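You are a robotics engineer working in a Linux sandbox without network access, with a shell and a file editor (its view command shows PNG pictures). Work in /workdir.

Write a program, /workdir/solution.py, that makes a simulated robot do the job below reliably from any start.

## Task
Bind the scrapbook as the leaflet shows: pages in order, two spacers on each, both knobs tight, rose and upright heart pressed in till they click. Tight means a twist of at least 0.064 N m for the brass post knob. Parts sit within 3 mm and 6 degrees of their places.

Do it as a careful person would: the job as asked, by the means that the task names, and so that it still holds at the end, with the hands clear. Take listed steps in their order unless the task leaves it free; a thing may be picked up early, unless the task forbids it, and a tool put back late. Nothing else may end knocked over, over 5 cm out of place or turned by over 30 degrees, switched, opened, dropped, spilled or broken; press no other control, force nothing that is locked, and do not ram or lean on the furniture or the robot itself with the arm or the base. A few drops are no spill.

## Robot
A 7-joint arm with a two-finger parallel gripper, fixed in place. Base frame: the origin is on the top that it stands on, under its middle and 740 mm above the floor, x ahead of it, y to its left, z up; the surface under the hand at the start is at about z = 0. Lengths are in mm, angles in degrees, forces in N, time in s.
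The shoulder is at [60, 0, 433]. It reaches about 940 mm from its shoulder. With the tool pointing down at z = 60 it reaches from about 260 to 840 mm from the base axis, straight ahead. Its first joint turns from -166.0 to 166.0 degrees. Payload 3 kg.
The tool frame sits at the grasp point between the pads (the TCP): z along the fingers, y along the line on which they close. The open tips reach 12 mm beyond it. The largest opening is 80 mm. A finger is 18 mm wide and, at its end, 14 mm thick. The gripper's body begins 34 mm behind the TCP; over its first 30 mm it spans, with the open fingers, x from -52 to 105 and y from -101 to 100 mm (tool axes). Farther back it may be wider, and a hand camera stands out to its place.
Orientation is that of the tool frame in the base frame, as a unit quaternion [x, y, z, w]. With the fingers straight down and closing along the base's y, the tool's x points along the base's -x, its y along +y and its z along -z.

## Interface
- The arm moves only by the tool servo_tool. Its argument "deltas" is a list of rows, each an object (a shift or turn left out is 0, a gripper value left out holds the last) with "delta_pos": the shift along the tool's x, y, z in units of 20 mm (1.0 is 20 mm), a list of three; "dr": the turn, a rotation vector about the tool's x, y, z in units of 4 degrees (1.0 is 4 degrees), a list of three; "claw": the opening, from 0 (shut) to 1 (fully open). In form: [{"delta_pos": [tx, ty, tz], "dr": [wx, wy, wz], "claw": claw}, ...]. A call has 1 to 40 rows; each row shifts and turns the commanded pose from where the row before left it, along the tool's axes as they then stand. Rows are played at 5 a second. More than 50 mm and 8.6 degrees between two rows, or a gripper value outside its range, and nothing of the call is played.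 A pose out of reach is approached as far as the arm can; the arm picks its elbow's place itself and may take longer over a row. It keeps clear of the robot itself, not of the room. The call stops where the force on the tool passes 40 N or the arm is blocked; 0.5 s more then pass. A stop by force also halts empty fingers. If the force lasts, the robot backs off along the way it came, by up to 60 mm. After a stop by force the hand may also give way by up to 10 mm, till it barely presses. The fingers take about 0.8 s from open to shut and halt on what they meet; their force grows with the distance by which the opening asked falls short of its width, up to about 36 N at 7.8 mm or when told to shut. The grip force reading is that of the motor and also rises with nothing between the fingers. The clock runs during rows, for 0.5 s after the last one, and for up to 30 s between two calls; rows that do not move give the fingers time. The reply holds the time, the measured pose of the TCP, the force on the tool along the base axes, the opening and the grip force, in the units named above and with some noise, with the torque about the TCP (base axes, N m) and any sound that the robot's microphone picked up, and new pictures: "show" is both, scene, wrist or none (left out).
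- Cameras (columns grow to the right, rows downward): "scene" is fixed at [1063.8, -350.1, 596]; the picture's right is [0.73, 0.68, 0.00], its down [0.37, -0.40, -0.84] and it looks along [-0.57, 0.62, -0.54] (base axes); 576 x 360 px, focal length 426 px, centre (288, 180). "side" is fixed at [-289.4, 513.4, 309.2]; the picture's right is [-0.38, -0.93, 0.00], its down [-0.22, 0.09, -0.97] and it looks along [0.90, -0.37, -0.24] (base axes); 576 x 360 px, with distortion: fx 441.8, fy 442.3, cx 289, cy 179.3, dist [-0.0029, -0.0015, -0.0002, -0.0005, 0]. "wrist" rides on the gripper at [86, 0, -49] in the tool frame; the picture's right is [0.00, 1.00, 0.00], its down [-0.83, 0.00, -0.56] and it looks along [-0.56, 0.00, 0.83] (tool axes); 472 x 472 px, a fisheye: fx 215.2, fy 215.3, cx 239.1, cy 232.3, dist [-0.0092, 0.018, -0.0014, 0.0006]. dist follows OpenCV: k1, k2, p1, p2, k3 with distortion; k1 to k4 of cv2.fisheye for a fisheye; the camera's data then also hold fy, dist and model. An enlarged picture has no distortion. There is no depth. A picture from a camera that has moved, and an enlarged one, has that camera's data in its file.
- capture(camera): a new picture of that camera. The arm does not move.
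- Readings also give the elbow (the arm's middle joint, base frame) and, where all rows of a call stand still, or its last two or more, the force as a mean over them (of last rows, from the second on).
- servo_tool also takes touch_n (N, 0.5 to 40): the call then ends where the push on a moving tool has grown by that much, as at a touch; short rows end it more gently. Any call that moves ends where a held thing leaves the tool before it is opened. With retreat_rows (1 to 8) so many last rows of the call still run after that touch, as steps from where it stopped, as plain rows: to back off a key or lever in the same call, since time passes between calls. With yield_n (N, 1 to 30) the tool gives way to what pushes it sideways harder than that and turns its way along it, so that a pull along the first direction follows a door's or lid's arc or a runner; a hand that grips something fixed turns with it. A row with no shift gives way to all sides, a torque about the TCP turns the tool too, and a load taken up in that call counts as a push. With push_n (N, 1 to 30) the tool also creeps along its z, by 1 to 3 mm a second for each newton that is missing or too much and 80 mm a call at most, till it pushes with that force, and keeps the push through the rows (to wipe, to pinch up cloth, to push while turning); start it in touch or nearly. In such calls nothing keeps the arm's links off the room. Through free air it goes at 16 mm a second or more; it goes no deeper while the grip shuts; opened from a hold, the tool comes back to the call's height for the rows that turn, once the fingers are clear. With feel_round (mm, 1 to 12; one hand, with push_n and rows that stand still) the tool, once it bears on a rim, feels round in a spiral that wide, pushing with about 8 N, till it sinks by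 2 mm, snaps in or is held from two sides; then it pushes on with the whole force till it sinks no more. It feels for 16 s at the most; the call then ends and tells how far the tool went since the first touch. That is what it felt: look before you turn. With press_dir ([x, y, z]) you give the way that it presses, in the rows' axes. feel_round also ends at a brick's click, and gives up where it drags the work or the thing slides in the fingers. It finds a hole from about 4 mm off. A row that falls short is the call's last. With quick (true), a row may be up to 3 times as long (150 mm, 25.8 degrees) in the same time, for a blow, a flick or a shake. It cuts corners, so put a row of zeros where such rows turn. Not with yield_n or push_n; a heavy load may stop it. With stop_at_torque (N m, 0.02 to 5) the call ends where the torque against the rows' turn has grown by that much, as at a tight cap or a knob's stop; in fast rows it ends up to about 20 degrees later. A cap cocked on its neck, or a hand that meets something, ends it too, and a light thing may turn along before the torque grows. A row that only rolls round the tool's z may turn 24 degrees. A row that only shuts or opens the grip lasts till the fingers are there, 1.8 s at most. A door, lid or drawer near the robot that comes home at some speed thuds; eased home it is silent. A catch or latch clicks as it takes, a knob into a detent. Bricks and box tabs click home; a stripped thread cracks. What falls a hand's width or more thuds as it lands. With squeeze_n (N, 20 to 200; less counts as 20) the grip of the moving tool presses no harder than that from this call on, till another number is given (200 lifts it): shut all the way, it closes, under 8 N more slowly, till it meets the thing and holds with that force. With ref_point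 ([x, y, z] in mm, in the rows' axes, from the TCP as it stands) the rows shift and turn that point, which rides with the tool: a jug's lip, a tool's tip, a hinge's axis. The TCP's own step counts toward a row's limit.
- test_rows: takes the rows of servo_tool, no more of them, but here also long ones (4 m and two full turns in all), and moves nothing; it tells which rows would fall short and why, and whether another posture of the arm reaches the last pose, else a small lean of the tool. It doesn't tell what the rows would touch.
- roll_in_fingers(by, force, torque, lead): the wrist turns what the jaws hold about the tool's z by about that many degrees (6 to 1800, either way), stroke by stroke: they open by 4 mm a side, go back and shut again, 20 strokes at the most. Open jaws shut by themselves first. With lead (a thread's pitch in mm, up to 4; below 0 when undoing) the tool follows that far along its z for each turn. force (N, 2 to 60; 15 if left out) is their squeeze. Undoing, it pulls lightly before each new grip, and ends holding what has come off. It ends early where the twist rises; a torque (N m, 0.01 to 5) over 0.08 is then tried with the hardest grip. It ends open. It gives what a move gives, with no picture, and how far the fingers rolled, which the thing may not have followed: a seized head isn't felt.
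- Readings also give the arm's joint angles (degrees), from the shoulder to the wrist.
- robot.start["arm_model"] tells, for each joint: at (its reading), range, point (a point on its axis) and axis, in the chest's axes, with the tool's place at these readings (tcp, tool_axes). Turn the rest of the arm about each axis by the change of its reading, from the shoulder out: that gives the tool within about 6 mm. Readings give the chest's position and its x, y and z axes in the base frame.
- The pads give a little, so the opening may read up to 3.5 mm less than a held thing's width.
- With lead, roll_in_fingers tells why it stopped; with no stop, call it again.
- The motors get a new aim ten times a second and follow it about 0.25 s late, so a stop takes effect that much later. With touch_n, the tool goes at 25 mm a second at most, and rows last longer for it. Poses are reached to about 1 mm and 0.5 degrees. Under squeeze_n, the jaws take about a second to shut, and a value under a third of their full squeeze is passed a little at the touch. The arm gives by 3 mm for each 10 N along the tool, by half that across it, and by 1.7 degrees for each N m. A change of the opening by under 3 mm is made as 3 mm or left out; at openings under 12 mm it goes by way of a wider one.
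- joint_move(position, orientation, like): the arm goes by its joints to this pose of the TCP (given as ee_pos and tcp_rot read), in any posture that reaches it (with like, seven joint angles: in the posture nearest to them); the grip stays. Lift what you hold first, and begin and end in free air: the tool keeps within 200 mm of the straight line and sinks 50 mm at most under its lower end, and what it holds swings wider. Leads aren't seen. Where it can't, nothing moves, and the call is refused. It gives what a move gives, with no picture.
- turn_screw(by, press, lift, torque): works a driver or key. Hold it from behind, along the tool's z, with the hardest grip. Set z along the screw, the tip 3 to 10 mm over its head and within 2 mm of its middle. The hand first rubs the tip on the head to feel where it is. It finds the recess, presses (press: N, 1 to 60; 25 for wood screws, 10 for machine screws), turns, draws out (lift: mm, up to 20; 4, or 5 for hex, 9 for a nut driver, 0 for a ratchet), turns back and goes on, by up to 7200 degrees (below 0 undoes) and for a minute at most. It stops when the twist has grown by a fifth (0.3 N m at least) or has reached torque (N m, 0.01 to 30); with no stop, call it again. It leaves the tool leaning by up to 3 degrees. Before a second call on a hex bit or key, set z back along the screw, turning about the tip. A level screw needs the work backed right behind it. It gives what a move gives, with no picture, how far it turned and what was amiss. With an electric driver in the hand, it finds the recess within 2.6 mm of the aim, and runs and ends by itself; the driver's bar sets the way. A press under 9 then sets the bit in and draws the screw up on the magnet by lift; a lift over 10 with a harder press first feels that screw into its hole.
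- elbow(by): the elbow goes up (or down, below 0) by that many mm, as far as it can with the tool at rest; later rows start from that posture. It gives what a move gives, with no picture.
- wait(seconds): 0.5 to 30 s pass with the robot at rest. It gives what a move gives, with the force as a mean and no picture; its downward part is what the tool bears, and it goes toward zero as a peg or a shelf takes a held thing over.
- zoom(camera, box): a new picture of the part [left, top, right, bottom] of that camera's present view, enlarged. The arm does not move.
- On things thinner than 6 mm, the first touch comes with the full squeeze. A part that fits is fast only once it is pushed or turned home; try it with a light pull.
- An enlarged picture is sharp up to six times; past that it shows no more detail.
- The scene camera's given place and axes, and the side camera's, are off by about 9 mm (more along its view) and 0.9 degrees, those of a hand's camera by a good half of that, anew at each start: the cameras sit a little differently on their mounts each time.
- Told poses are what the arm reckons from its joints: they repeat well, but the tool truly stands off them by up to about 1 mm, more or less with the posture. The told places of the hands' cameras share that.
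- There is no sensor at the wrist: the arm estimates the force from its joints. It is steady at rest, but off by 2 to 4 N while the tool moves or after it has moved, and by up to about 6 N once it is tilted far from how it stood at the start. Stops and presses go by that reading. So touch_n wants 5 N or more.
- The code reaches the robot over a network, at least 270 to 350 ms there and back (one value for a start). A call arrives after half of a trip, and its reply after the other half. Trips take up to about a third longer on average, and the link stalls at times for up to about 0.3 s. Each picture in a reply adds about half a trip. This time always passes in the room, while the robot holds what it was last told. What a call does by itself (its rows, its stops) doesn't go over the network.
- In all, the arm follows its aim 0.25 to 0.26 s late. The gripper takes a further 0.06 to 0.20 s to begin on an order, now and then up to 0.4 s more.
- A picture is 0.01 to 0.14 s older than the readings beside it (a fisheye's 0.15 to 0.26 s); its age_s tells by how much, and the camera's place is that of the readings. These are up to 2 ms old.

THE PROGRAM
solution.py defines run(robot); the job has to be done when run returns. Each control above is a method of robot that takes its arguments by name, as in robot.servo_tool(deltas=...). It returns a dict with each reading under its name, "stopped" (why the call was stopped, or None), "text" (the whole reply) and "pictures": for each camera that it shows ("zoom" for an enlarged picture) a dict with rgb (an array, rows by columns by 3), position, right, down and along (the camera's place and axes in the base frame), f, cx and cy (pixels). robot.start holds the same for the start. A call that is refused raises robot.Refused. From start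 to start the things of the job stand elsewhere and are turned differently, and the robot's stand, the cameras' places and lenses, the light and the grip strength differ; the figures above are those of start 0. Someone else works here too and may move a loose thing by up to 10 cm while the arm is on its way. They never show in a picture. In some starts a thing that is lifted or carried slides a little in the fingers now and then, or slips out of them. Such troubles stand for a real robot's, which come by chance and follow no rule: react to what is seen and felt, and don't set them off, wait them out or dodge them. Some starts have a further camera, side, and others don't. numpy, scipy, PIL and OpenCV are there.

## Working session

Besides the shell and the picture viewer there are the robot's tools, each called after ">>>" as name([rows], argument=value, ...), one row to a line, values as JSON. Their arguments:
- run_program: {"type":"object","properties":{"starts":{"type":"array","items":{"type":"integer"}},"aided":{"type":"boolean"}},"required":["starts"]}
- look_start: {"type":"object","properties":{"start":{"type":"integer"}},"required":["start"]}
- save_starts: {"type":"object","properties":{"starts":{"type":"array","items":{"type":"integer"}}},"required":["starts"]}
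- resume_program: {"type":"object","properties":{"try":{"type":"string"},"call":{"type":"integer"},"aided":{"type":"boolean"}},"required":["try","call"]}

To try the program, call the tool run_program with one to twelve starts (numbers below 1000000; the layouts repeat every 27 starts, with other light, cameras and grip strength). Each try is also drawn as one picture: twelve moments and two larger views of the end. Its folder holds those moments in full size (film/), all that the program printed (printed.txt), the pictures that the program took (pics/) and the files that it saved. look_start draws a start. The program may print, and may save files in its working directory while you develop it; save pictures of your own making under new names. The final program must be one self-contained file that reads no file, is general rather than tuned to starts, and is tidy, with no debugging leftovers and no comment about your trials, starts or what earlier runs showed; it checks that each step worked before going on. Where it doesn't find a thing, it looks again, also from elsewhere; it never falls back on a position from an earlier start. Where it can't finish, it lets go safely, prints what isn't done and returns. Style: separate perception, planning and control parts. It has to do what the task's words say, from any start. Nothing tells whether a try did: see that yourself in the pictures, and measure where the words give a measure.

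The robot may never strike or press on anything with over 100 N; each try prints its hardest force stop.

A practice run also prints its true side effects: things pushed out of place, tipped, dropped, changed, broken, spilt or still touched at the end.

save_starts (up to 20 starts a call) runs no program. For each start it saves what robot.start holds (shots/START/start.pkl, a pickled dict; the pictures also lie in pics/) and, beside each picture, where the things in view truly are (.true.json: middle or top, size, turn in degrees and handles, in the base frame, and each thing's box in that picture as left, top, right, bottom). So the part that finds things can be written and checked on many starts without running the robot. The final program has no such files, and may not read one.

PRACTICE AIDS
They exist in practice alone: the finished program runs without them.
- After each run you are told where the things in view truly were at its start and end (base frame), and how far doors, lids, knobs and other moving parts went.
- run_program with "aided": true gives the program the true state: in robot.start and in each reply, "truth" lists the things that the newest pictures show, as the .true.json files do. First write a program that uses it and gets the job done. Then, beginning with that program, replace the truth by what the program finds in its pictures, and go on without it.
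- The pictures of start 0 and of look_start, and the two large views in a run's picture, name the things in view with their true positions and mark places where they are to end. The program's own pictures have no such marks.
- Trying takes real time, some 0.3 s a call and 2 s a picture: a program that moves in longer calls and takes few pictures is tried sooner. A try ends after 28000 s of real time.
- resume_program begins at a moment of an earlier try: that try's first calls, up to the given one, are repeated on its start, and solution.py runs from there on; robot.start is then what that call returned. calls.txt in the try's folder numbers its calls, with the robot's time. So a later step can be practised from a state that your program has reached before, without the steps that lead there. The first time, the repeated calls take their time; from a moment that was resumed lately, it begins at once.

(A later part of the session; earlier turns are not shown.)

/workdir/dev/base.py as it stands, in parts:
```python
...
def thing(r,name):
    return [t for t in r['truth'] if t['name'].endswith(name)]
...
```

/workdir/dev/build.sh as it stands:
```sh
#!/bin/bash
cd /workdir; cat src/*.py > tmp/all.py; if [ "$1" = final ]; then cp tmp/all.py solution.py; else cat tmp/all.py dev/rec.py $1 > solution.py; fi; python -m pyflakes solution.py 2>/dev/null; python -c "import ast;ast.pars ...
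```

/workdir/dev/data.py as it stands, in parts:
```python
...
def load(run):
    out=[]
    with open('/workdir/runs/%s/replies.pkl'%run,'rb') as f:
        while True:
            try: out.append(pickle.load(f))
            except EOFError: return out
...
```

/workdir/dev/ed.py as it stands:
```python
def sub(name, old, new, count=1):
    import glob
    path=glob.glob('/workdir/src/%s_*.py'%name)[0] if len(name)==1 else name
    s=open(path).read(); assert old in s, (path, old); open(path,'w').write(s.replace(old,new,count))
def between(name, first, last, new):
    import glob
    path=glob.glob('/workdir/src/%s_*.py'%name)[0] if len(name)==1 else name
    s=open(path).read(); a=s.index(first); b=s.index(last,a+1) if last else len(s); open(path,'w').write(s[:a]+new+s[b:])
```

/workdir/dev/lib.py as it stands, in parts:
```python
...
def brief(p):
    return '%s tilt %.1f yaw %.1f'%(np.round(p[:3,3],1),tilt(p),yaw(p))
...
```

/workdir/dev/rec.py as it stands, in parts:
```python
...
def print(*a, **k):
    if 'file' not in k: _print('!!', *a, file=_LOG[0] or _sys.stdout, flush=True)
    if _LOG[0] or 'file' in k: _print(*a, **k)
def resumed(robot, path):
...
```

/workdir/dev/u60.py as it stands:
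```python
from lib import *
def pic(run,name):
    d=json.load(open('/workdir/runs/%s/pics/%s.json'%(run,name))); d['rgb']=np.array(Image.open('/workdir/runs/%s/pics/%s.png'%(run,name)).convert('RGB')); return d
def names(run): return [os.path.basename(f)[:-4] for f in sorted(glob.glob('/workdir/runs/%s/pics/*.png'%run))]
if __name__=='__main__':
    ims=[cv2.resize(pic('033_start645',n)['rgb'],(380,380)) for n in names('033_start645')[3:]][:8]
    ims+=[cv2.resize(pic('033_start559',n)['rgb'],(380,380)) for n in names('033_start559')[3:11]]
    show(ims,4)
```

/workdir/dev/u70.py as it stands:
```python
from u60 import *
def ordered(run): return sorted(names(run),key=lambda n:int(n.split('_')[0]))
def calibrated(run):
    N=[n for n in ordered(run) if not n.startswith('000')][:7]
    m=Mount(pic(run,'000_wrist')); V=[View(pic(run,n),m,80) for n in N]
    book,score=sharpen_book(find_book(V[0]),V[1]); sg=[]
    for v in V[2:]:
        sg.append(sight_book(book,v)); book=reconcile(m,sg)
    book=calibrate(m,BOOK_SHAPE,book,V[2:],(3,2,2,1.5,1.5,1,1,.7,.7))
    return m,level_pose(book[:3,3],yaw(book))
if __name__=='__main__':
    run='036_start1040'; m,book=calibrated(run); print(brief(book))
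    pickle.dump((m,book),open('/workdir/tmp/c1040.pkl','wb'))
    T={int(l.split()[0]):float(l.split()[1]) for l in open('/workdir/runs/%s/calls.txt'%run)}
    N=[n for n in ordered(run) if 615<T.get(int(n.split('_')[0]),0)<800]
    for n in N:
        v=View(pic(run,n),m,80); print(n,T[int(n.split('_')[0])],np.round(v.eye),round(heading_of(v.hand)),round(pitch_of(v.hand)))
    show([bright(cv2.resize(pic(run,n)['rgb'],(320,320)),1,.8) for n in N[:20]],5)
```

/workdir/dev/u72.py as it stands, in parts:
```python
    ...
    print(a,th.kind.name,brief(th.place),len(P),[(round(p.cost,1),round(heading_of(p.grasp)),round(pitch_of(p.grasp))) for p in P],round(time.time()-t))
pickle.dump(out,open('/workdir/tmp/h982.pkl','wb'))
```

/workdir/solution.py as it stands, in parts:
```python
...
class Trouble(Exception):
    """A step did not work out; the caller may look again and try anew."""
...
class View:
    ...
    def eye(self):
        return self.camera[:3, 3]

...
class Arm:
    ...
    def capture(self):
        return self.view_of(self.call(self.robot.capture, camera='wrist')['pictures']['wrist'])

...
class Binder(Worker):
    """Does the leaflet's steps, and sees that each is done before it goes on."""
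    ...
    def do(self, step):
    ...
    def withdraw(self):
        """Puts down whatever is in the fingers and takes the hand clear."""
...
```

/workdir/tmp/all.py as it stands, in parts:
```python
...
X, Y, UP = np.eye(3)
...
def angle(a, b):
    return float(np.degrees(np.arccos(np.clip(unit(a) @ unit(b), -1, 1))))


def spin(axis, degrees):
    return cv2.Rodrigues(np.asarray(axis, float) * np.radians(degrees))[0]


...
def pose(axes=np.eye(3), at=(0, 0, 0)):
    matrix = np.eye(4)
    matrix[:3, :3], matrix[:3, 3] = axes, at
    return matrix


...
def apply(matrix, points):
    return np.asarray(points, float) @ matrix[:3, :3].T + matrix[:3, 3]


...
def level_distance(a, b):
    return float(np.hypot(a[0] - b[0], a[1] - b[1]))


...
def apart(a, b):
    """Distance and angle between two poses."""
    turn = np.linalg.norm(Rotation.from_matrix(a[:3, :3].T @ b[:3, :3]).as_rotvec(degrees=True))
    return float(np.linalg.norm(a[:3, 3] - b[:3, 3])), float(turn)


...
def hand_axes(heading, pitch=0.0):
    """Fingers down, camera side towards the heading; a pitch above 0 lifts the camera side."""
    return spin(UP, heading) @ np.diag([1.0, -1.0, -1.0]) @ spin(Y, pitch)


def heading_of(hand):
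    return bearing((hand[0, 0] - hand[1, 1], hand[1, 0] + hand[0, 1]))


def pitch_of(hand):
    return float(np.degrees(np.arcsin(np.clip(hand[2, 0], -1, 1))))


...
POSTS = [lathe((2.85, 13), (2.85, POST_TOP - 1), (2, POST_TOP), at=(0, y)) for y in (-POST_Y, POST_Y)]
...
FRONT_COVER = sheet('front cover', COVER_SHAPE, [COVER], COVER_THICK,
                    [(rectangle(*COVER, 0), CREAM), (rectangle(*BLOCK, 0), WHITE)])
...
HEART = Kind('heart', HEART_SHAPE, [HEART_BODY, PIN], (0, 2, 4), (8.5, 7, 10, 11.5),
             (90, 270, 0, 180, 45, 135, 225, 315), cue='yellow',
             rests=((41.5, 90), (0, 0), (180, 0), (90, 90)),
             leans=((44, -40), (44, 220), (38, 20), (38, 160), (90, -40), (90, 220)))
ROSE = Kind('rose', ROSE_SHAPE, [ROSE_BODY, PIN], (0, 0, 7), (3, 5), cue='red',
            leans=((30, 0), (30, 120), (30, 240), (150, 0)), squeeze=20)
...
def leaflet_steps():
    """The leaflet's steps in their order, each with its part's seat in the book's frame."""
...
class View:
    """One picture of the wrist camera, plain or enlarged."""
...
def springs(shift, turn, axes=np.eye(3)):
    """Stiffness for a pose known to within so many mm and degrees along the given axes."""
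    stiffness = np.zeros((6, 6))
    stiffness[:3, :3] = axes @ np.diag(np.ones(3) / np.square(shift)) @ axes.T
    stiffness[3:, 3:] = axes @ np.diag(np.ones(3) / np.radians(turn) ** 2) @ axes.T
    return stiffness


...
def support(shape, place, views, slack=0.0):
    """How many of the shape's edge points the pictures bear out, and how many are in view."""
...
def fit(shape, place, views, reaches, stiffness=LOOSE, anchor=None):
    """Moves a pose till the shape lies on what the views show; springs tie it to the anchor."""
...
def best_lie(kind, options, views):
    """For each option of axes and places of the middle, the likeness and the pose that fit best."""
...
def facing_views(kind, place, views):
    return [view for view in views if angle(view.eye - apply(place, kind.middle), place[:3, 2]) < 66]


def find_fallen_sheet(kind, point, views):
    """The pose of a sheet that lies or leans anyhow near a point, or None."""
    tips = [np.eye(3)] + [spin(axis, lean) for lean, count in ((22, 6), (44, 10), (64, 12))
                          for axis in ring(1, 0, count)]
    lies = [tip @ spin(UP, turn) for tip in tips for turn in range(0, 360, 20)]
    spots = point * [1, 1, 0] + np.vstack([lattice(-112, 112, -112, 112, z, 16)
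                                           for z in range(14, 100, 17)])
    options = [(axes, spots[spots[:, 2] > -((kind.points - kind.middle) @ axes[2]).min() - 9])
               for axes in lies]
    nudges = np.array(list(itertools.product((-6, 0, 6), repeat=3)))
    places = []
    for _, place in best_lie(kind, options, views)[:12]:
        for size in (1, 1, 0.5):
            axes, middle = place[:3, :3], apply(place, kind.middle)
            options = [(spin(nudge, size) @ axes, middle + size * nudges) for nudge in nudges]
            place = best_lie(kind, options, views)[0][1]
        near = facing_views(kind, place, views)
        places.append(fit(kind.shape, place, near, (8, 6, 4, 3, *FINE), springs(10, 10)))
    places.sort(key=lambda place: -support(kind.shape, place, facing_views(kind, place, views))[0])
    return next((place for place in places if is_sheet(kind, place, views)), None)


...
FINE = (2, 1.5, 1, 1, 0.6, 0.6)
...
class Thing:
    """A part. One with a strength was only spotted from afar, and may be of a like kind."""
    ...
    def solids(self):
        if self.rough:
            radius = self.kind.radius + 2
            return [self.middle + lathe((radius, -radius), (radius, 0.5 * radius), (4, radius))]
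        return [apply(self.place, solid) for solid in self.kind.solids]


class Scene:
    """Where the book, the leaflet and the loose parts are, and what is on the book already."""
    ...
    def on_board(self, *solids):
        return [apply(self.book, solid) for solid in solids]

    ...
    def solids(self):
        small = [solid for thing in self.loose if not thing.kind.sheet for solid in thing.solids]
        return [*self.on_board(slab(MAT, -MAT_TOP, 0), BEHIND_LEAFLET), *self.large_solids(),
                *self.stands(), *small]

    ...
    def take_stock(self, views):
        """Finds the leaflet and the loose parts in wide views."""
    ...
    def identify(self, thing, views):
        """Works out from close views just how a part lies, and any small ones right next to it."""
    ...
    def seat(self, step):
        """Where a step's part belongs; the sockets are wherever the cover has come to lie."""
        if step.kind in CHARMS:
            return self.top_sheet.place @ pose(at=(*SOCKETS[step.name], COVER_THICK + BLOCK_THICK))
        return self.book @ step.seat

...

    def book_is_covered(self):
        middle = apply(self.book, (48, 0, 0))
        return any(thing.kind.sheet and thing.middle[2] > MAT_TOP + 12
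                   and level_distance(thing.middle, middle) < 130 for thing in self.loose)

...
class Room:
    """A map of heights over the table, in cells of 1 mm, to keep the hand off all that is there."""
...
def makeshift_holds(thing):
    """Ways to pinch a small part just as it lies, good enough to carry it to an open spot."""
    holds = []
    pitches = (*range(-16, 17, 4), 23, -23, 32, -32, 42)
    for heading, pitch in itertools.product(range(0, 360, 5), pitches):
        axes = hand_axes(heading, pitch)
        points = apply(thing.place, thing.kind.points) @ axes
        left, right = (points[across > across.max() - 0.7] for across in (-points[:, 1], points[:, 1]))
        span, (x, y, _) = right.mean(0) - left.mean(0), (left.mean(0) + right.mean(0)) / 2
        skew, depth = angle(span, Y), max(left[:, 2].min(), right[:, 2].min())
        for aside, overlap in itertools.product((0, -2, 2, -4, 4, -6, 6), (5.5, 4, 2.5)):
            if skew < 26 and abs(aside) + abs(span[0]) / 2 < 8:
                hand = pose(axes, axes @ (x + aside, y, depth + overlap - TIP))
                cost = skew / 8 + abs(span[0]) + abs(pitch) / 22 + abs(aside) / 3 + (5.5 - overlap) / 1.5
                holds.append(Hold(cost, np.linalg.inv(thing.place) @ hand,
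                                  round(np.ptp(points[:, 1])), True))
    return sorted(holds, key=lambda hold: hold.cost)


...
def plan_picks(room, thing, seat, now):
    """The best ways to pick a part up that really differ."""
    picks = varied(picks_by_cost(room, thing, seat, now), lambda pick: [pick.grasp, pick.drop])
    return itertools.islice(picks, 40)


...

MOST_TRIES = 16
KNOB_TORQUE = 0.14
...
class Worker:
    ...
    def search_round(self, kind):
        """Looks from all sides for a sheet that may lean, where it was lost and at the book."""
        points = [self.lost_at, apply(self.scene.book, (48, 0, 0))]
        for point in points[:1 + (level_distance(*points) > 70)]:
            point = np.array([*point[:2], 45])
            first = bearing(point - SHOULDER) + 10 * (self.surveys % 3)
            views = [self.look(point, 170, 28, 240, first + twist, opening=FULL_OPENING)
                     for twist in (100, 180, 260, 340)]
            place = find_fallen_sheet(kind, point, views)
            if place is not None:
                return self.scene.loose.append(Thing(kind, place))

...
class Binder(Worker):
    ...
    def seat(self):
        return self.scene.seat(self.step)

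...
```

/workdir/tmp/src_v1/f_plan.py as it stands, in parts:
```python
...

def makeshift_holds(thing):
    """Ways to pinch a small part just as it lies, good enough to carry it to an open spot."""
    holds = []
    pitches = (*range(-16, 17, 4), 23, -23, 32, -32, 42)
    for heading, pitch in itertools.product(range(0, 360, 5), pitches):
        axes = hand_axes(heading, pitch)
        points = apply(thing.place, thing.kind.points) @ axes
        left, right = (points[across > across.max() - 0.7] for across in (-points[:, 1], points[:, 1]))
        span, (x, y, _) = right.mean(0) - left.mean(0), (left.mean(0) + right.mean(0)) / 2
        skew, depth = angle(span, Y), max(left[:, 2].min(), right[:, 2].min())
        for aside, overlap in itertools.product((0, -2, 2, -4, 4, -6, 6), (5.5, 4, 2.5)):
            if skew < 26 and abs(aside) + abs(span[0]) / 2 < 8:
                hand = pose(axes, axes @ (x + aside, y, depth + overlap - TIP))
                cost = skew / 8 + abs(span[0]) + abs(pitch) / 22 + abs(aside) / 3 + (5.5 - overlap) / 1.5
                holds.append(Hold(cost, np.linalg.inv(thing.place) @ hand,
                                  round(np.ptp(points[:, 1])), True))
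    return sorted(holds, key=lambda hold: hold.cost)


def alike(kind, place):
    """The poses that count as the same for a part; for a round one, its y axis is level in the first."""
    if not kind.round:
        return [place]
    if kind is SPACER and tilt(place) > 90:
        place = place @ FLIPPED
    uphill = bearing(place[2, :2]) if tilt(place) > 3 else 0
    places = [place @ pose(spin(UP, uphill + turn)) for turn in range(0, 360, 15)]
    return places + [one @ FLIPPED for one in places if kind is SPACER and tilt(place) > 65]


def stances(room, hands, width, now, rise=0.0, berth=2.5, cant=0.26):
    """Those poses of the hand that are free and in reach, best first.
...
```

```bash
cd /workdir/dev; cat > u75.py <<'EOF'
from u70 import *
import time, multiprocessing as mp
run='036_start982'; m,book=pickle.load(open('/workdir/tmp/c982.pkl','rb'))
V=lambda n: View(pic(run,n),m,80)
N=ordered(run); num=lambda n:int(n.split('_')[0])
def one(job):
    lo,a,b=job
    S=Scene(book); S.leaflet=pickle.load(open('/workdir/tmp/l982.pkl','rb'))
    for st in leaflet_steps()[:15]: S.built.append(Thing(st.kind,S.seat(st)))
    wide=[n for n in N if 'wrist' in n and lo<num(n)<a][:-1]
    S.take_stock([V(n) for n in wide]); out='%s leaflet %s\n'%(wide,brief(S.leaflet))
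    ls=lambda: [(t.kind.name,np.round(t.middle).tolist(),t.strength and round(t.strength,1)) for t in S.loose]
    out+=' %s\n'%ls()
    th=min(S.loose,key=lambda t:level_distance(t.middle,(694,410)))
    views=[V('%d_zoom'%a),V('%d_zoom'%b)]; S.identify(th,views); out+=' %s\n'%ls()
    th=min(S.loose,key=lambda t:level_distance(t.middle,(694,410))); S.loose.remove(th); out+=' '+brief(th.place)
    P=list(itertools.islice(plan_picks(Room(S),th,S.seat(leaflet_steps()[15]),views[1].hand),6))
    return out+' %s'%[(round(float(p.cost),1),round(heading_of(p.grasp)),round(pitch_of(p.grasp))) for p in P]
with mp.Pool(2) as p:
    for r in p.imap(one,[(633,662,665),(665,684,687),(687,716,719),(851,879,882)]): print(r)
EOF
python u75.py
```

```text
['637_wrist', '640_wrist', '643_wrist', '646_wrist', '649_wrist', '652_wrist'] leaflet [569.8 418.5   0.3] tilt 0.3 yaw -0.2
 [('rose', [700.0, 274.0, 29.0], 2.4), ('knob', [691.0, 404.0, 10.0], 2.0)]
 [('rose', [700.0, 274.0, 29.0], 2.4), ('heart', [696.0, 409.0, 4.0], None)]
 [694.1 409.9   7.7] tilt 179.9 yaw 54.0 [(11.0, 90, 32), (11.0, 90, 32), (11.0, 90, 32)]
['669_wrist', '672_wrist', '675_wrist'] leaflet [569.4 418.6   0.1] tilt 0.2 yaw -0.4
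 [('rose', [699.0, 275.0, 29.0], 2.4), ('knob', [693.0, 342.0, 21.0], 1.1), ('knob', [688.0, 407.0, 10.0], 1.9)]
 [('rose', [699.0, 275.0, 29.0], 2.4), ('knob', [693.0, 342.0, 21.0], 1.1), ('heart', [695.0, 409.0, 4.0], None)]
 [693.7 410.2   7.6] tilt 180.0 yaw 53.4 []
['692_wrist', '695_wrist', '698_wrist', '701_wrist', '704_wrist', '707_wrist'] leaflet [570.  418.4   0.3] tilt 0.3 yaw -0.3
 [('rose', [700.0, 274.0, 29.0], 2.4), ('knob', [691.0, 404.0, 10.0], 2.0)]
 [('rose', [700.0, 274.0, 29.0], 2.4), ('heart', [695.0, 409.0, 4.0], None)]
 [693.6 409.8   7.7] tilt 179.9 yaw 53.2 []
['855_wrist', '858_wrist', '861_wrist', '864_wrist', '867_wrist', '870_wrist'] leaflet [569.9 417.9   0.2] tilt 0.3 yaw -0.3
 [('rose', [700.0, 274.0, 29.0], 2.5), ('knob', [691.0, 403.0, 10.0], 2.0)]
 [('rose', [700.0, 274.0, 29.0], 2.5), ('heart', [696.0, 408.0, 4.0], None)]
 [693.9 409.5   7.6] tilt 179.9 yaw 54.3 [(11.0, 90, 32), (11.0, 90, 32), (11.0, 90, 32)]
```

```bash
cd /workdir/dev; cat > u76.py <<'EOF'
from u70 import *
import time, multiprocessing as mp, collections
run='036_start982'; m,book=pickle.load(open('/workdir/tmp/c982.pkl','rb'))
src=open('/workdir/src/f_plan.py').read(); a=src.index('def makeshift_holds'); b=src.index('def alike')
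exec(src[a:b].replace("(*range(-16, 17, 4), 23, -23, 32, -32, 42)","range(-32, 47, 2)").replace('skew < 26','skew < 36'))
def one(place):
    S=Scene(book); S.leaflet=pickle.load(open('/workdir/tmp/l982.pkl','rb'))
    for st in leaflet_steps()[:15]: S.built.append(Thing(st.kind,S.seat(st)))
    S.loose.append(Thing(ROSE,pose(at=(700,274,22)),2.4))
    room=Room(S); th=Thing(HEART,place); t=time.time(); H=makeshift_holds(th); out='%d holds %.1fs'%(len(H),time.time()-t)
    for berth in (2.5,0.5):
        C=collections.defaultdict(list)
        for h in H:
            for c,hand in stances(room,[place@h.matrix],h.width,pose(hand_axes(-90),(690,300,100)),0,berth): C[(round(heading_of(hand)),round(pitch_of(hand)))].append(round(h.cost,1))
        out+='\n  berth %.1f %s'%(berth,sorted((k,float(min(v))) for k,v in C.items()))
    return out+' %.0fs'%(time.time()-t)
with mp.Pool(2) as p:
    for r in p.imap(one,pickle.load(open('/workdir/tmp/h982.pkl','rb'))): print(r)
EOF
python u76.py
```

```text
59136 holds 1.1s
  berth 2.5 []
  berth 0.5 [((-90, -8), 5.5), ((-85, -8), 8.1), ((90, 30), 4.4), ((90, 32), 5.9), ((95, 30), 6.7)] 16s
58020 holds 1.1s
  berth 2.5 []
  berth 0.5 [((-90, -10), 4.6), ((-85, -8), 7.6), ((90, 32), 6.1)] 16s
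58692 holds 1.1s
  berth 2.5 []
  berth 0.5 [((-90, -8), 5.8), ((-85, -8), 8.3), ((90, 32), 6.0)] 16s
58290 holds 1.1s
  berth 2.5 []
  berth 0.5 [((-90, -8), 6.3), ((-85, -8), 5.5), ((90, 32), 6.5)] 16s
```

```bash
cd /workdir/dev; cat > p14.py <<'EOF'
from ed import *
sub('h','MOST_TRIES = 16','MOST_TRIES = 22')
sub('f','''    pitches = (*range(-16, 17, 4), 23, -23, 32, -32, 42)
    for heading, pitch in itertools.product(range(0, 360, 5), pitches):''','''    for heading, pitch in itertools.product(range(0, 360, 5), range(-33, 43, 3)):''')
sub('f','if skew < 26 and','if skew < 34 and')
sub('e','''def find_fallen_sheet(kind, point, views):
    """The pose of a sheet that lies or leans anyhow near a point, or None."""
''','''def propped_lies(kind, book, solids):
    """Options of axes and middles for a sheet that stands on the mat and leans on the book's solids."""
    stack = apply(np.linalg.inv(book), np.vstack(solids))
    for side, lean, turn in itertools.product(range(0, 360, 90), range(12, 80, 5), range(0, 360, 90)):
        outward = spin(UP, side)
        axes = outward @ spin(Y, lean) @ spin(UP, turn)
        height = -((kind.points - kind.middle) @ axes[2]).min()
        touching = (stack @ axes[:, 2]).max() + kind.middle[2]
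        away = (touching - height * axes[2, 2]) / np.sin(np.radians(lean))
        middles = [outward @ (away, 48 * outward[0, 1] + slide, height) for slide in range(-80, 81, 5)]
        yield book[:3, :3] @ axes, apply(book, middles)


def find_fallen_sheet(kind, point, views, propped):
    """The pose of a sheet that lies or leans anyhow near a point, or in a propped lie, or None."""
''')
between('e','    places = []\n    for _, place in best_lie(kind, options, views)[:12]:','    places.sort(key=lambda place: -support(','''    starts = [place for _, place in best_lie(kind, propped, views)[:10]]
    for _, place in best_lie(kind, options, views)[:12]:
        for size in (1, 1, 0.5):
            axes, middle = place[:3, :3], apply(place, kind.middle)
            options = [(spin(nudge, size) @ axes, middle + size * nudges) for nudge in nudges]
            place = best_lie(kind, options, views)[0][1]
        starts.append(place)
    places = [fit(kind.shape, start, facing_views(kind, start, views), (8, 6, 4, 3, *FINE),
                  springs(10, 10)) for start in starts]
''')
sub('e','''    def book_is_covered(self):''','''    def propped_lies(self, kind):
        """Ways in which a sheet could lean on the stack, or on the posts."""
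        stack = [solid for thing in self.built for solid in thing.solids]
        return [lie for solids in (stack, stack + self.on_board(*POSTS))
                for lie in propped_lies(kind, self.book, solids)]

    def book_is_covered(self):''')
sub('h','place = find_fallen_sheet(kind, point, views)','place = find_fallen_sheet(kind, point, views, self.scene.propped_lies(kind))')
EOF
python p14.py; awk 'length>105' ../src/*.py
cat > u77.py <<'EOF'
from u70 import *
import time, multiprocessing as mp
run='036_start1040'; m,book=pickle.load(open('/workdir/tmp/c1040.pkl','rb')); pl,leaf=pickle.load(open('/workdir/tmp/p1040.pkl','rb'))
V=lambda n: View(pic(run,n),m,80)
N=[n for n in ordered(run) if int(n.split('_')[0])>510]
kinds=''.join('w' if 'wrist' in n else 'z' for n in N)
sets=[N[x.start()+2:x.end()-1] for x in re.finditer('wwzzzzw',kinds)]
S=Scene(book)
for st in leaflet_steps()[:12]: S.built.append(Thing(st.kind,S.seat(st)))
def one(ns):
    views=[V(n) for n in ns]; t=time.time()
    p=find_fallen_sheet(FRONT_COVER,apply(book,(48,0,34)),views,S.propped_lies(FRONT_COVER))
    return ns, p if p is None else (brief(p),np.round(apart(p,pl),1)),round(time.time()-t), [round(angle(v.eye-apply(pl,FRONT_COVER.middle),pl[:3,2])) for v in views]
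with mp.Pool(2) as p:
    for r in p.imap(one,sets[:8]): print(r)
EOF
python u77.py; sed -n 498,514p ../runs/036_start1040/calls.txt; grep -ln "find_fallen_sheet" *.py
```

```text
(['522_zoom', '526_zoom', '529_zoom', '532_zoom'], ('[475.8 198.2  48.5] tilt 51.8 yaw -1.1', array([0.3, 0.1])), 15, [55, 70, 77, 66])
(['571_zoom', '574_zoom', '577_zoom', '580_zoom'], ('[475.8 198.4  48.4] tilt 51.7 yaw -1.1', array([0.2, 0.2])), 15, [56, 72, 77, 64])
(['609_zoom', '612_zoom', '616_zoom', '619_zoom'], ('[475.7 198.3  48.8] tilt 51.8 yaw -1.1', array([0.5, 0.1])), 14, [58, 74, 76, 62])
(['657_zoom', '660_zoom', '663_zoom', '666_zoom'], ('[475.7 198.3  48.2] tilt 51.8 yaw -1.1', array([0.3, 0.1])), 14, [55, 71, 77, 66])
(['696_zoom', '699_zoom', '702_zoom', '705_zoom'], ('[475.8 198.2  48.6] tilt 51.8 yaw -1.1', array([0.3, 0.2])), 13, [56, 73, 77, 64])
(['743_zoom', '746_zoom', '749_zoom', '752_zoom'], ('[475.8 198.3  48.8] tilt 51.8 yaw -1.1', array([0.5, 0.1])), 13, [58, 74, 76, 61])
(['781_zoom', '784_zoom', '788_zoom', '791_zoom'], ('[475.8 198.5  48.1] tilt 51.8 yaw -1.1', array([0.4, 0.2])), 14, [54, 70, 77, 66])
(['829_zoom', '832_zoom', '835_zoom', '838_zoom'], ('[475.8 198.3  48. ] tilt 51.8 yaw -1.1', array([0.4, 0.1])), 14, [56, 72, 77, 64])
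498 692.5 s test_rows
499 699.4 s servo_tool
500 699.6 s zoom
501 701.6 s servo_tool
502 701.9 s test_rows
503 704.7 s servo_tool
504 705.0 s capture
505 705.5 s test_rows
506 707.9 s servo_tool
507 708.1 s capture
508 708.6 s test_rows
509 711.2 s servo_tool
510 711.5 s capture
511 712.0 s test_rows
512 714.5 s servo_tool
513 714.8 s capture
514 715.3 s test_rows
e3.py
e4.py
p14.py
p6.py
rec.py
u30.py
u35.py
u74.py
u77.py
```

```bash
cd /workdir/dev; sed -n 484,503p ../runs/036_start1040/calls.txt | paste - - - -; cat u35.py | head -30; grep -n "find_fallen_sheet" ../runs/*/log.txt | cut -c1-150 | head -20; cat x9.py | head -30; cat x10.py | head -20
```

```text
484 663.8 s servo_tool	485 664.0 s zoom	486 676.7 s test_rows	487 678.5 s servo_tool
488 678.8 s capture	489 679.3 s test_rows	490 681.0 s servo_tool	491 681.3 s zoom
492 682.2 s test_rows	493 683.6 s servo_tool	494 683.9 s zoom	495 684.4 s test_rows
496 691.8 s servo_tool	497 692.0 s zoom	498 692.5 s test_rows	499 699.4 s servo_tool
500 699.6 s zoom	501 701.6 s servo_tool	502 701.9 s test_rows	503 704.7 s servo_tool
from lib import *
import time
def trial(run,ns,name,point,tag=''):
    V=[view_at(run,n) for n in ns]; t=time.time(); k=KINDS[name]
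    p=find_fallen_sheet(k,np.array(point,float),V)
    print(run,ns,name,'None' if p is None else (np.round(apply(p,k.middle)),brief(p),[round(agreement(k.shape,p,[v]),2) for v in facing_views(k,p,V)]),'%.1fs'%(time.time()-t))
    return [draw(v,k.shape,p) if p is not None else v.lens['rgb'] for v in V]
if __name__=='__main__':
    run='028_start160'; E=events(run,'< find_fallen_sheet'); ims=[]
    P=[e[1][-2:] for e in E]; print(P)
    ims+=trial(run,P[0]+P[1],'pink page',(163,-462,100))
    ims+=trial(run,P[2]+P[3],'pink page',(163,-462,100))
    trial(run,P[0]+P[1],'front cover',(213,-462,100))
    trial(run,P[0]+P[1],'blue page',(163,-462,100))
    show([cv2.resize(i,(380,380)) for i in ims],4)
../runs/019_start4/log.txt:93:< find_fallen_sheet [510.5, 226.8, 86.9] t35.9 y-3.3 (7.1s)
../runs/019_start7/log.txt:94:< find_fallen_sheet [421.3, 244.9, 67.8] t24.3 y1.2 (7.1s)
../runs/020_start17/log.txt:107:< find_fallen_sheet [425.4, 194.4, 76.9] t32.6 y-2.2 (6.0s)
../runs/020_start17/log.txt:360:< find_fallen_sheet [423.9, 194.4, 32.7] t0.2 y-0.8 (6.6s)
../runs/020_start19/log.txt:102:< find_fallen_sheet [471.3, 246.8, 23.0] t0.3 y-0.3 (6.8s)
../runs/020_start19/log.txt:252:< find_fallen_sheet [471.5, 246.8, 33.8] t0.9 y-0.0 (5.0s)
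../runs/028_start160/log.txt:89:< find_fallen_sheet None (3.4s)
../runs/028_start160/log.txt:129:< find_fallen_sheet None (4.7s)
../runs/028_start160/log.txt:178:< find_fallen_sheet None (4.8s)
../runs/028_start160/log.txt:218:< find_fallen_sheet None (5.2s)
../runs/028_start160/log.txt:268:< find_fallen_sheet None (4.8s)
../runs/028_start160/log.txt:308:< find_fallen_sheet None (4.7s)
../runs/028_start160/log.txt:357:< find_fallen_sheet None (5.4s)
../runs/028_start160/log.txt:398:< find_fallen_sheet None (3.4s)
../runs/028_start160/log.txt:447:< find_fallen_sheet None (3.4s)
../runs/028_start160/log.txt:487:< find_fallen_sheet None (4.5s)
../runs/028_start160/log.txt:536:< find_fallen_sheet None (4.8s)
../runs/028_start160/log.txt:576:< find_fallen_sheet None (4.6s)
../runs/028_start160/log.txt:625:< find_fallen_sheet None (3.4s)
../runs/028_start160/log.txt:665:< find_fallen_sheet None (3.8s)
def _run(robot):
    w,steps=resumed(robot,'/workdir/runs/028_start160/state_20.pkl')
    w.arm.aim=w.arm.hand; w.surveys=1; w.held=PAGES[0]; w.hold=np.eye(4)
    adv=Binder.advance; first=[1]
    def advance(self,m):
        if first: first.pop(); raise Trouble('slip')
        return adv(self,m)
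    Binder.advance=advance
    try: w.do(steps[0])
    except Trouble as t: print(t)
    w.withdraw()
MOST_TRIES=4
def _run(robot):
    w,steps=resumed(robot,'/workdir/runs/030_start142/state_944.pkl')
    try: w.do(steps[0])
    except Trouble as t: print(t)
    w.withdraw()
MOST_TRIES=7
```

```bash
cd /workdir/dev; sed -n 446,484p ../runs/036_start1040/calls.txt | paste - - - - -; python - <<'EOF'
from u70 import *
run='036_start1040'
print([n for n in ordered(run)][-3:], len(open('/workdir/runs/%s/calls.txt'%run).readlines()))
EOF
```

```text
446 607.4 s servo_tool	447 607.6 s capture	448 608.1 s test_rows	449 609.9 s servo_tool	450 610.2 s zoom
451 610.9 s test_rows	452 611.2 s test_rows	453 612.6 s servo_tool	454 612.9 s zoom	455 615.3 s servo_tool
456 616.5 s servo_tool	457 618.9 s servo_tool	458 620.8 s servo_tool	459 622.6 s servo_tool	460 622.9 s zoom
461 623.4 s test_rows	462 623.6 s test_rows	463 625.5 s servo_tool	464 627.3 s servo_tool	465 627.7 s test_rows
466 630.4 s servo_tool	467 630.7 s capture	468 631.3 s test_rows	469 636.1 s servo_tool	470 636.3 s capture
471 636.8 s test_rows	472 641.6 s servo_tool	473 641.9 s capture	474 646.3 s test_rows	475 651.5 s servo_tool
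476 651.8 s zoom	477 652.3 s test_rows	478 655.7 s servo_tool	479 656.0 s zoom	480 656.4 s test_rows
481 659.8 s servo_tool	482 660.1 s zoom	483 660.6 s test_rows	484 663.8 s servo_tool	
['1140_zoom', '1143_zoom', '1146_zoom'] 1083
```

```bash
cd /workdir/dev; python - <<'EOF'
from u70 import *
run='036_start1040'; m,book=pickle.load(open('/workdir/tmp/c1040.pkl','rb')); pl,leaf=pickle.load(open('/workdir/tmp/p1040.pkl','rb'))
S=Scene(book)
for st in leaflet_steps()[:12]: S.built.append(Thing(st.kind,S.seat(st)))
pack=lambda T:[(t.kind.name,t.place,t.strength,t.tries) for t in T]
pickle.dump(dict(step='front cover',book=book,leaflet=leaf,loose=[],built=pack(S.built),error=m.error,aim=np.eye(4),offset=np.zeros(3),lens=m.lens,surveys=2),open('/workdir/tmp/state_1040.pkl','wb'))
EOF
cat > x11.py <<'EOF'
def _run(robot):
    w,steps=resumed(robot,'/workdir/tmp/state_1040.pkl')
    w.arm.capture(); w.arm.aim=w.arm.hand; w.held=FRONT_COVER; w.hold=np.eye(4)
    adv=Binder.advance; first=[1]
    def advance(self,m):
        if first: first.pop(); raise Trouble('slip')
        return adv(self,m)
    Binder.advance=advance
    try: w.do(steps[0])
    except Trouble as t: print(t)
    w.withdraw()
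MOST_TRIES=6
EOF
cd ..; dev/build.sh dev/x11.py; python -c "import runpy; runpy.run_path('solution.py')"
```

```text
2472 solution.py
```

>>> resume_program(try="036_start1040", call=463)

```text
start 1040: the program ran to its end; ended at 749 s after 69 calls; force stops 0; side effects: none; picture: runs/037_start1040/film.png
truly, at the start (base frame, mm): pink album page middle [196.0, 332.0, 16.0], turned 14.0 degrees; pearl spacer middle [373.0, 24.0, 4.0], turned 13.0 degrees; pearl spacer middle [563.0, 7.0, 4.0], turned 0.0 degrees; green album page middle [861.0, 96.0, 16.0], turned 4.0 degrees; pearl spacer middle [413.0, 254.0, 15.0], turned -116.0 degrees; pearl spacer middle [433.0, 171.0, 15.0], turned -55.0 degrees; yellow album page middle [264.0, 133.0, 16.0], turned 0.0 degrees; pearl spacer middle [368.0, 220.0, 15.0], turned 0.0 degrees; pearl spacer middle [372.0, 182.0, 15.0], turned 33.0 degrees; blue album page middle [832.0, 292.0, 16.0], turned 12.0 degrees; pearl spacer middle [423.0, 289.0, 15.0], turned 18.0 degrees; pearl spacer middle [369.0, 310.0, 15.0], turned 132.0 degrees; front cover middle [520.0, 271.0, 17.0], turned 0.0 degrees; brass post knob middle [633.0, 121.0, 19.0], turned -75.0 degrees; brass post knob middle [648.0, 160.0, 19.0], turned 0.0 degrees; red paper rose middle [649.0, 225.0, 28.0], turned 0.0 degrees
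truly, at the end (base frame, mm): pink album page middle [525.0, 144.0, 28.0], turned 0.0 degrees; pearl spacer middle [472.0, 173.0, 61.0], turned 24.0 degrees; pearl spacer middle [471.0, 117.0, 61.0], turned 8.0 degrees; green album page middle [525.0, 144.0, 39.0], turned 0.0 degrees; pearl spacer middle [472.0, 116.0, 50.0], turned -137.0 degrees; pearl spacer middle [472.0, 117.0, 29.0], turned -68.0 degrees; yellow album page middle [526.0, 144.0, 49.0], turned -1.0 degrees; pearl spacer middle [472.0, 172.0, 50.0], turned -2.0 degrees; pearl spacer middle [472.0, 173.0, 40.0], turned 26.0 degrees; blue album page middle [525.0, 145.0, 60.0], turned 0.0 degrees; pearl spacer middle [472.0, 116.0, 40.0], turned -9.0 degrees; pearl spacer middle [472.0, 173.0, 29.0], turned 117.0 degrees; front cover middle [520.0, 145.0, 71.0], turned 0.0 degrees; brass post knob middle [633.0, 121.0, 19.0], turned -75.0 degrees; brass post knob middle [648.0, 160.0, 19.0], turned 0.0 degrees; red paper rose middle [649.0, 225.0, 28.0], turned 0.0 degrees
front cover: slip
```

```bash
cd /workdir && dev/build.sh final && cp solution.py tmp/final_3.py && python -c "import runpy; runpy.run_path('solution.py')" && wc -l solution.py && diff tmp/final_2.py tmp/final_3.py; grep -n "open(\|pickle\|np.load" solution.py
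```

```text
2371 solution.py
2371 solution.py
889,890c889,903
< def find_fallen_sheet(kind, point, views):
<     """The pose of a sheet that lies or leans anyhow near a point, or None."""
---
> def propped_lies(kind, book, solids):
>     """Options of axes and middles for a sheet that stands on the mat and leans on the book's solids."""
>     stack = apply(np.linalg.inv(book), np.vstack(solids))
>     for side, lean, turn in itertools.product(range(0, 360, 90), range(12, 80, 5), range(0, 360, 90)):
>         outward = spin(UP, side)
>         axes = outward @ spin(Y, lean) @ spin(UP, turn)
>         height = -((kind.points - kind.middle) @ axes[2]).min()
>         touching = (stack @ axes[:, 2]).max() + kind.middle[2]
>         away = (touching - height * axes[2, 2]) / np.sin(np.radians(lean))
>         middles = [outward @ (away, 48 * outward[0, 1] + slide, height) for slide in range(-80, 81, 5)]
>         yield book[:3, :3] @ axes, apply(book, middles)
> 
> 
> def find_fallen_sheet(kind, point, views, propped):
>     """The pose of a sheet that lies or leans anyhow near a point, or in a propped lie, or None."""
899c912
<     places = []
---
>     starts = [place for _, place in best_lie(kind, propped, views)[:10]]
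905,906c918,920
<         near = facing_views(kind, place, views)
<         places.append(fit(kind.shape, place, near, (8, 6, 4, 3, *FINE), springs(10, 10)))
---
>         starts.append(place)
>     places = [fit(kind.shape, start, facing_views(kind, start, views), (8, 6, 4, 3, *FINE),
>                   springs(10, 10)) for start in starts]
1198a1213,1218
>     def propped_lies(self, kind):
>         """Ways in which a sheet could lean on the stack, or on the posts."""
>         stack = [solid for thing in self.built for solid in thing.solids]
>         return [lie for solids in (stack, stack + self.on_board(*POSTS))
>                 for lie in propped_lies(kind, self.book, solids)]
> 
1458,1459c1478
<     pitches = (*range(-16, 17, 4), 23, -23, 32, -32, 42)
<     for heading, pitch in itertools.product(range(0, 360, 5), pitches):
---
>     for heading, pitch in itertools.product(range(0, 360, 5), range(-33, 43, 3)):
1466c1485
<             if skew < 26 and abs(aside) + abs(span[0]) / 2 < 8:
---
>             if skew < 34 and abs(aside) + abs(span[0]) / 2 < 8:
1774c1793
< MOST_TRIES = 16
---
> MOST_TRIES = 22
1960c1979
<             place = find_fallen_sheet(kind, point, views)
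---
>             place = find_fallen_sheet(kind, point, views, self.scene.propped_lies(kind))
```

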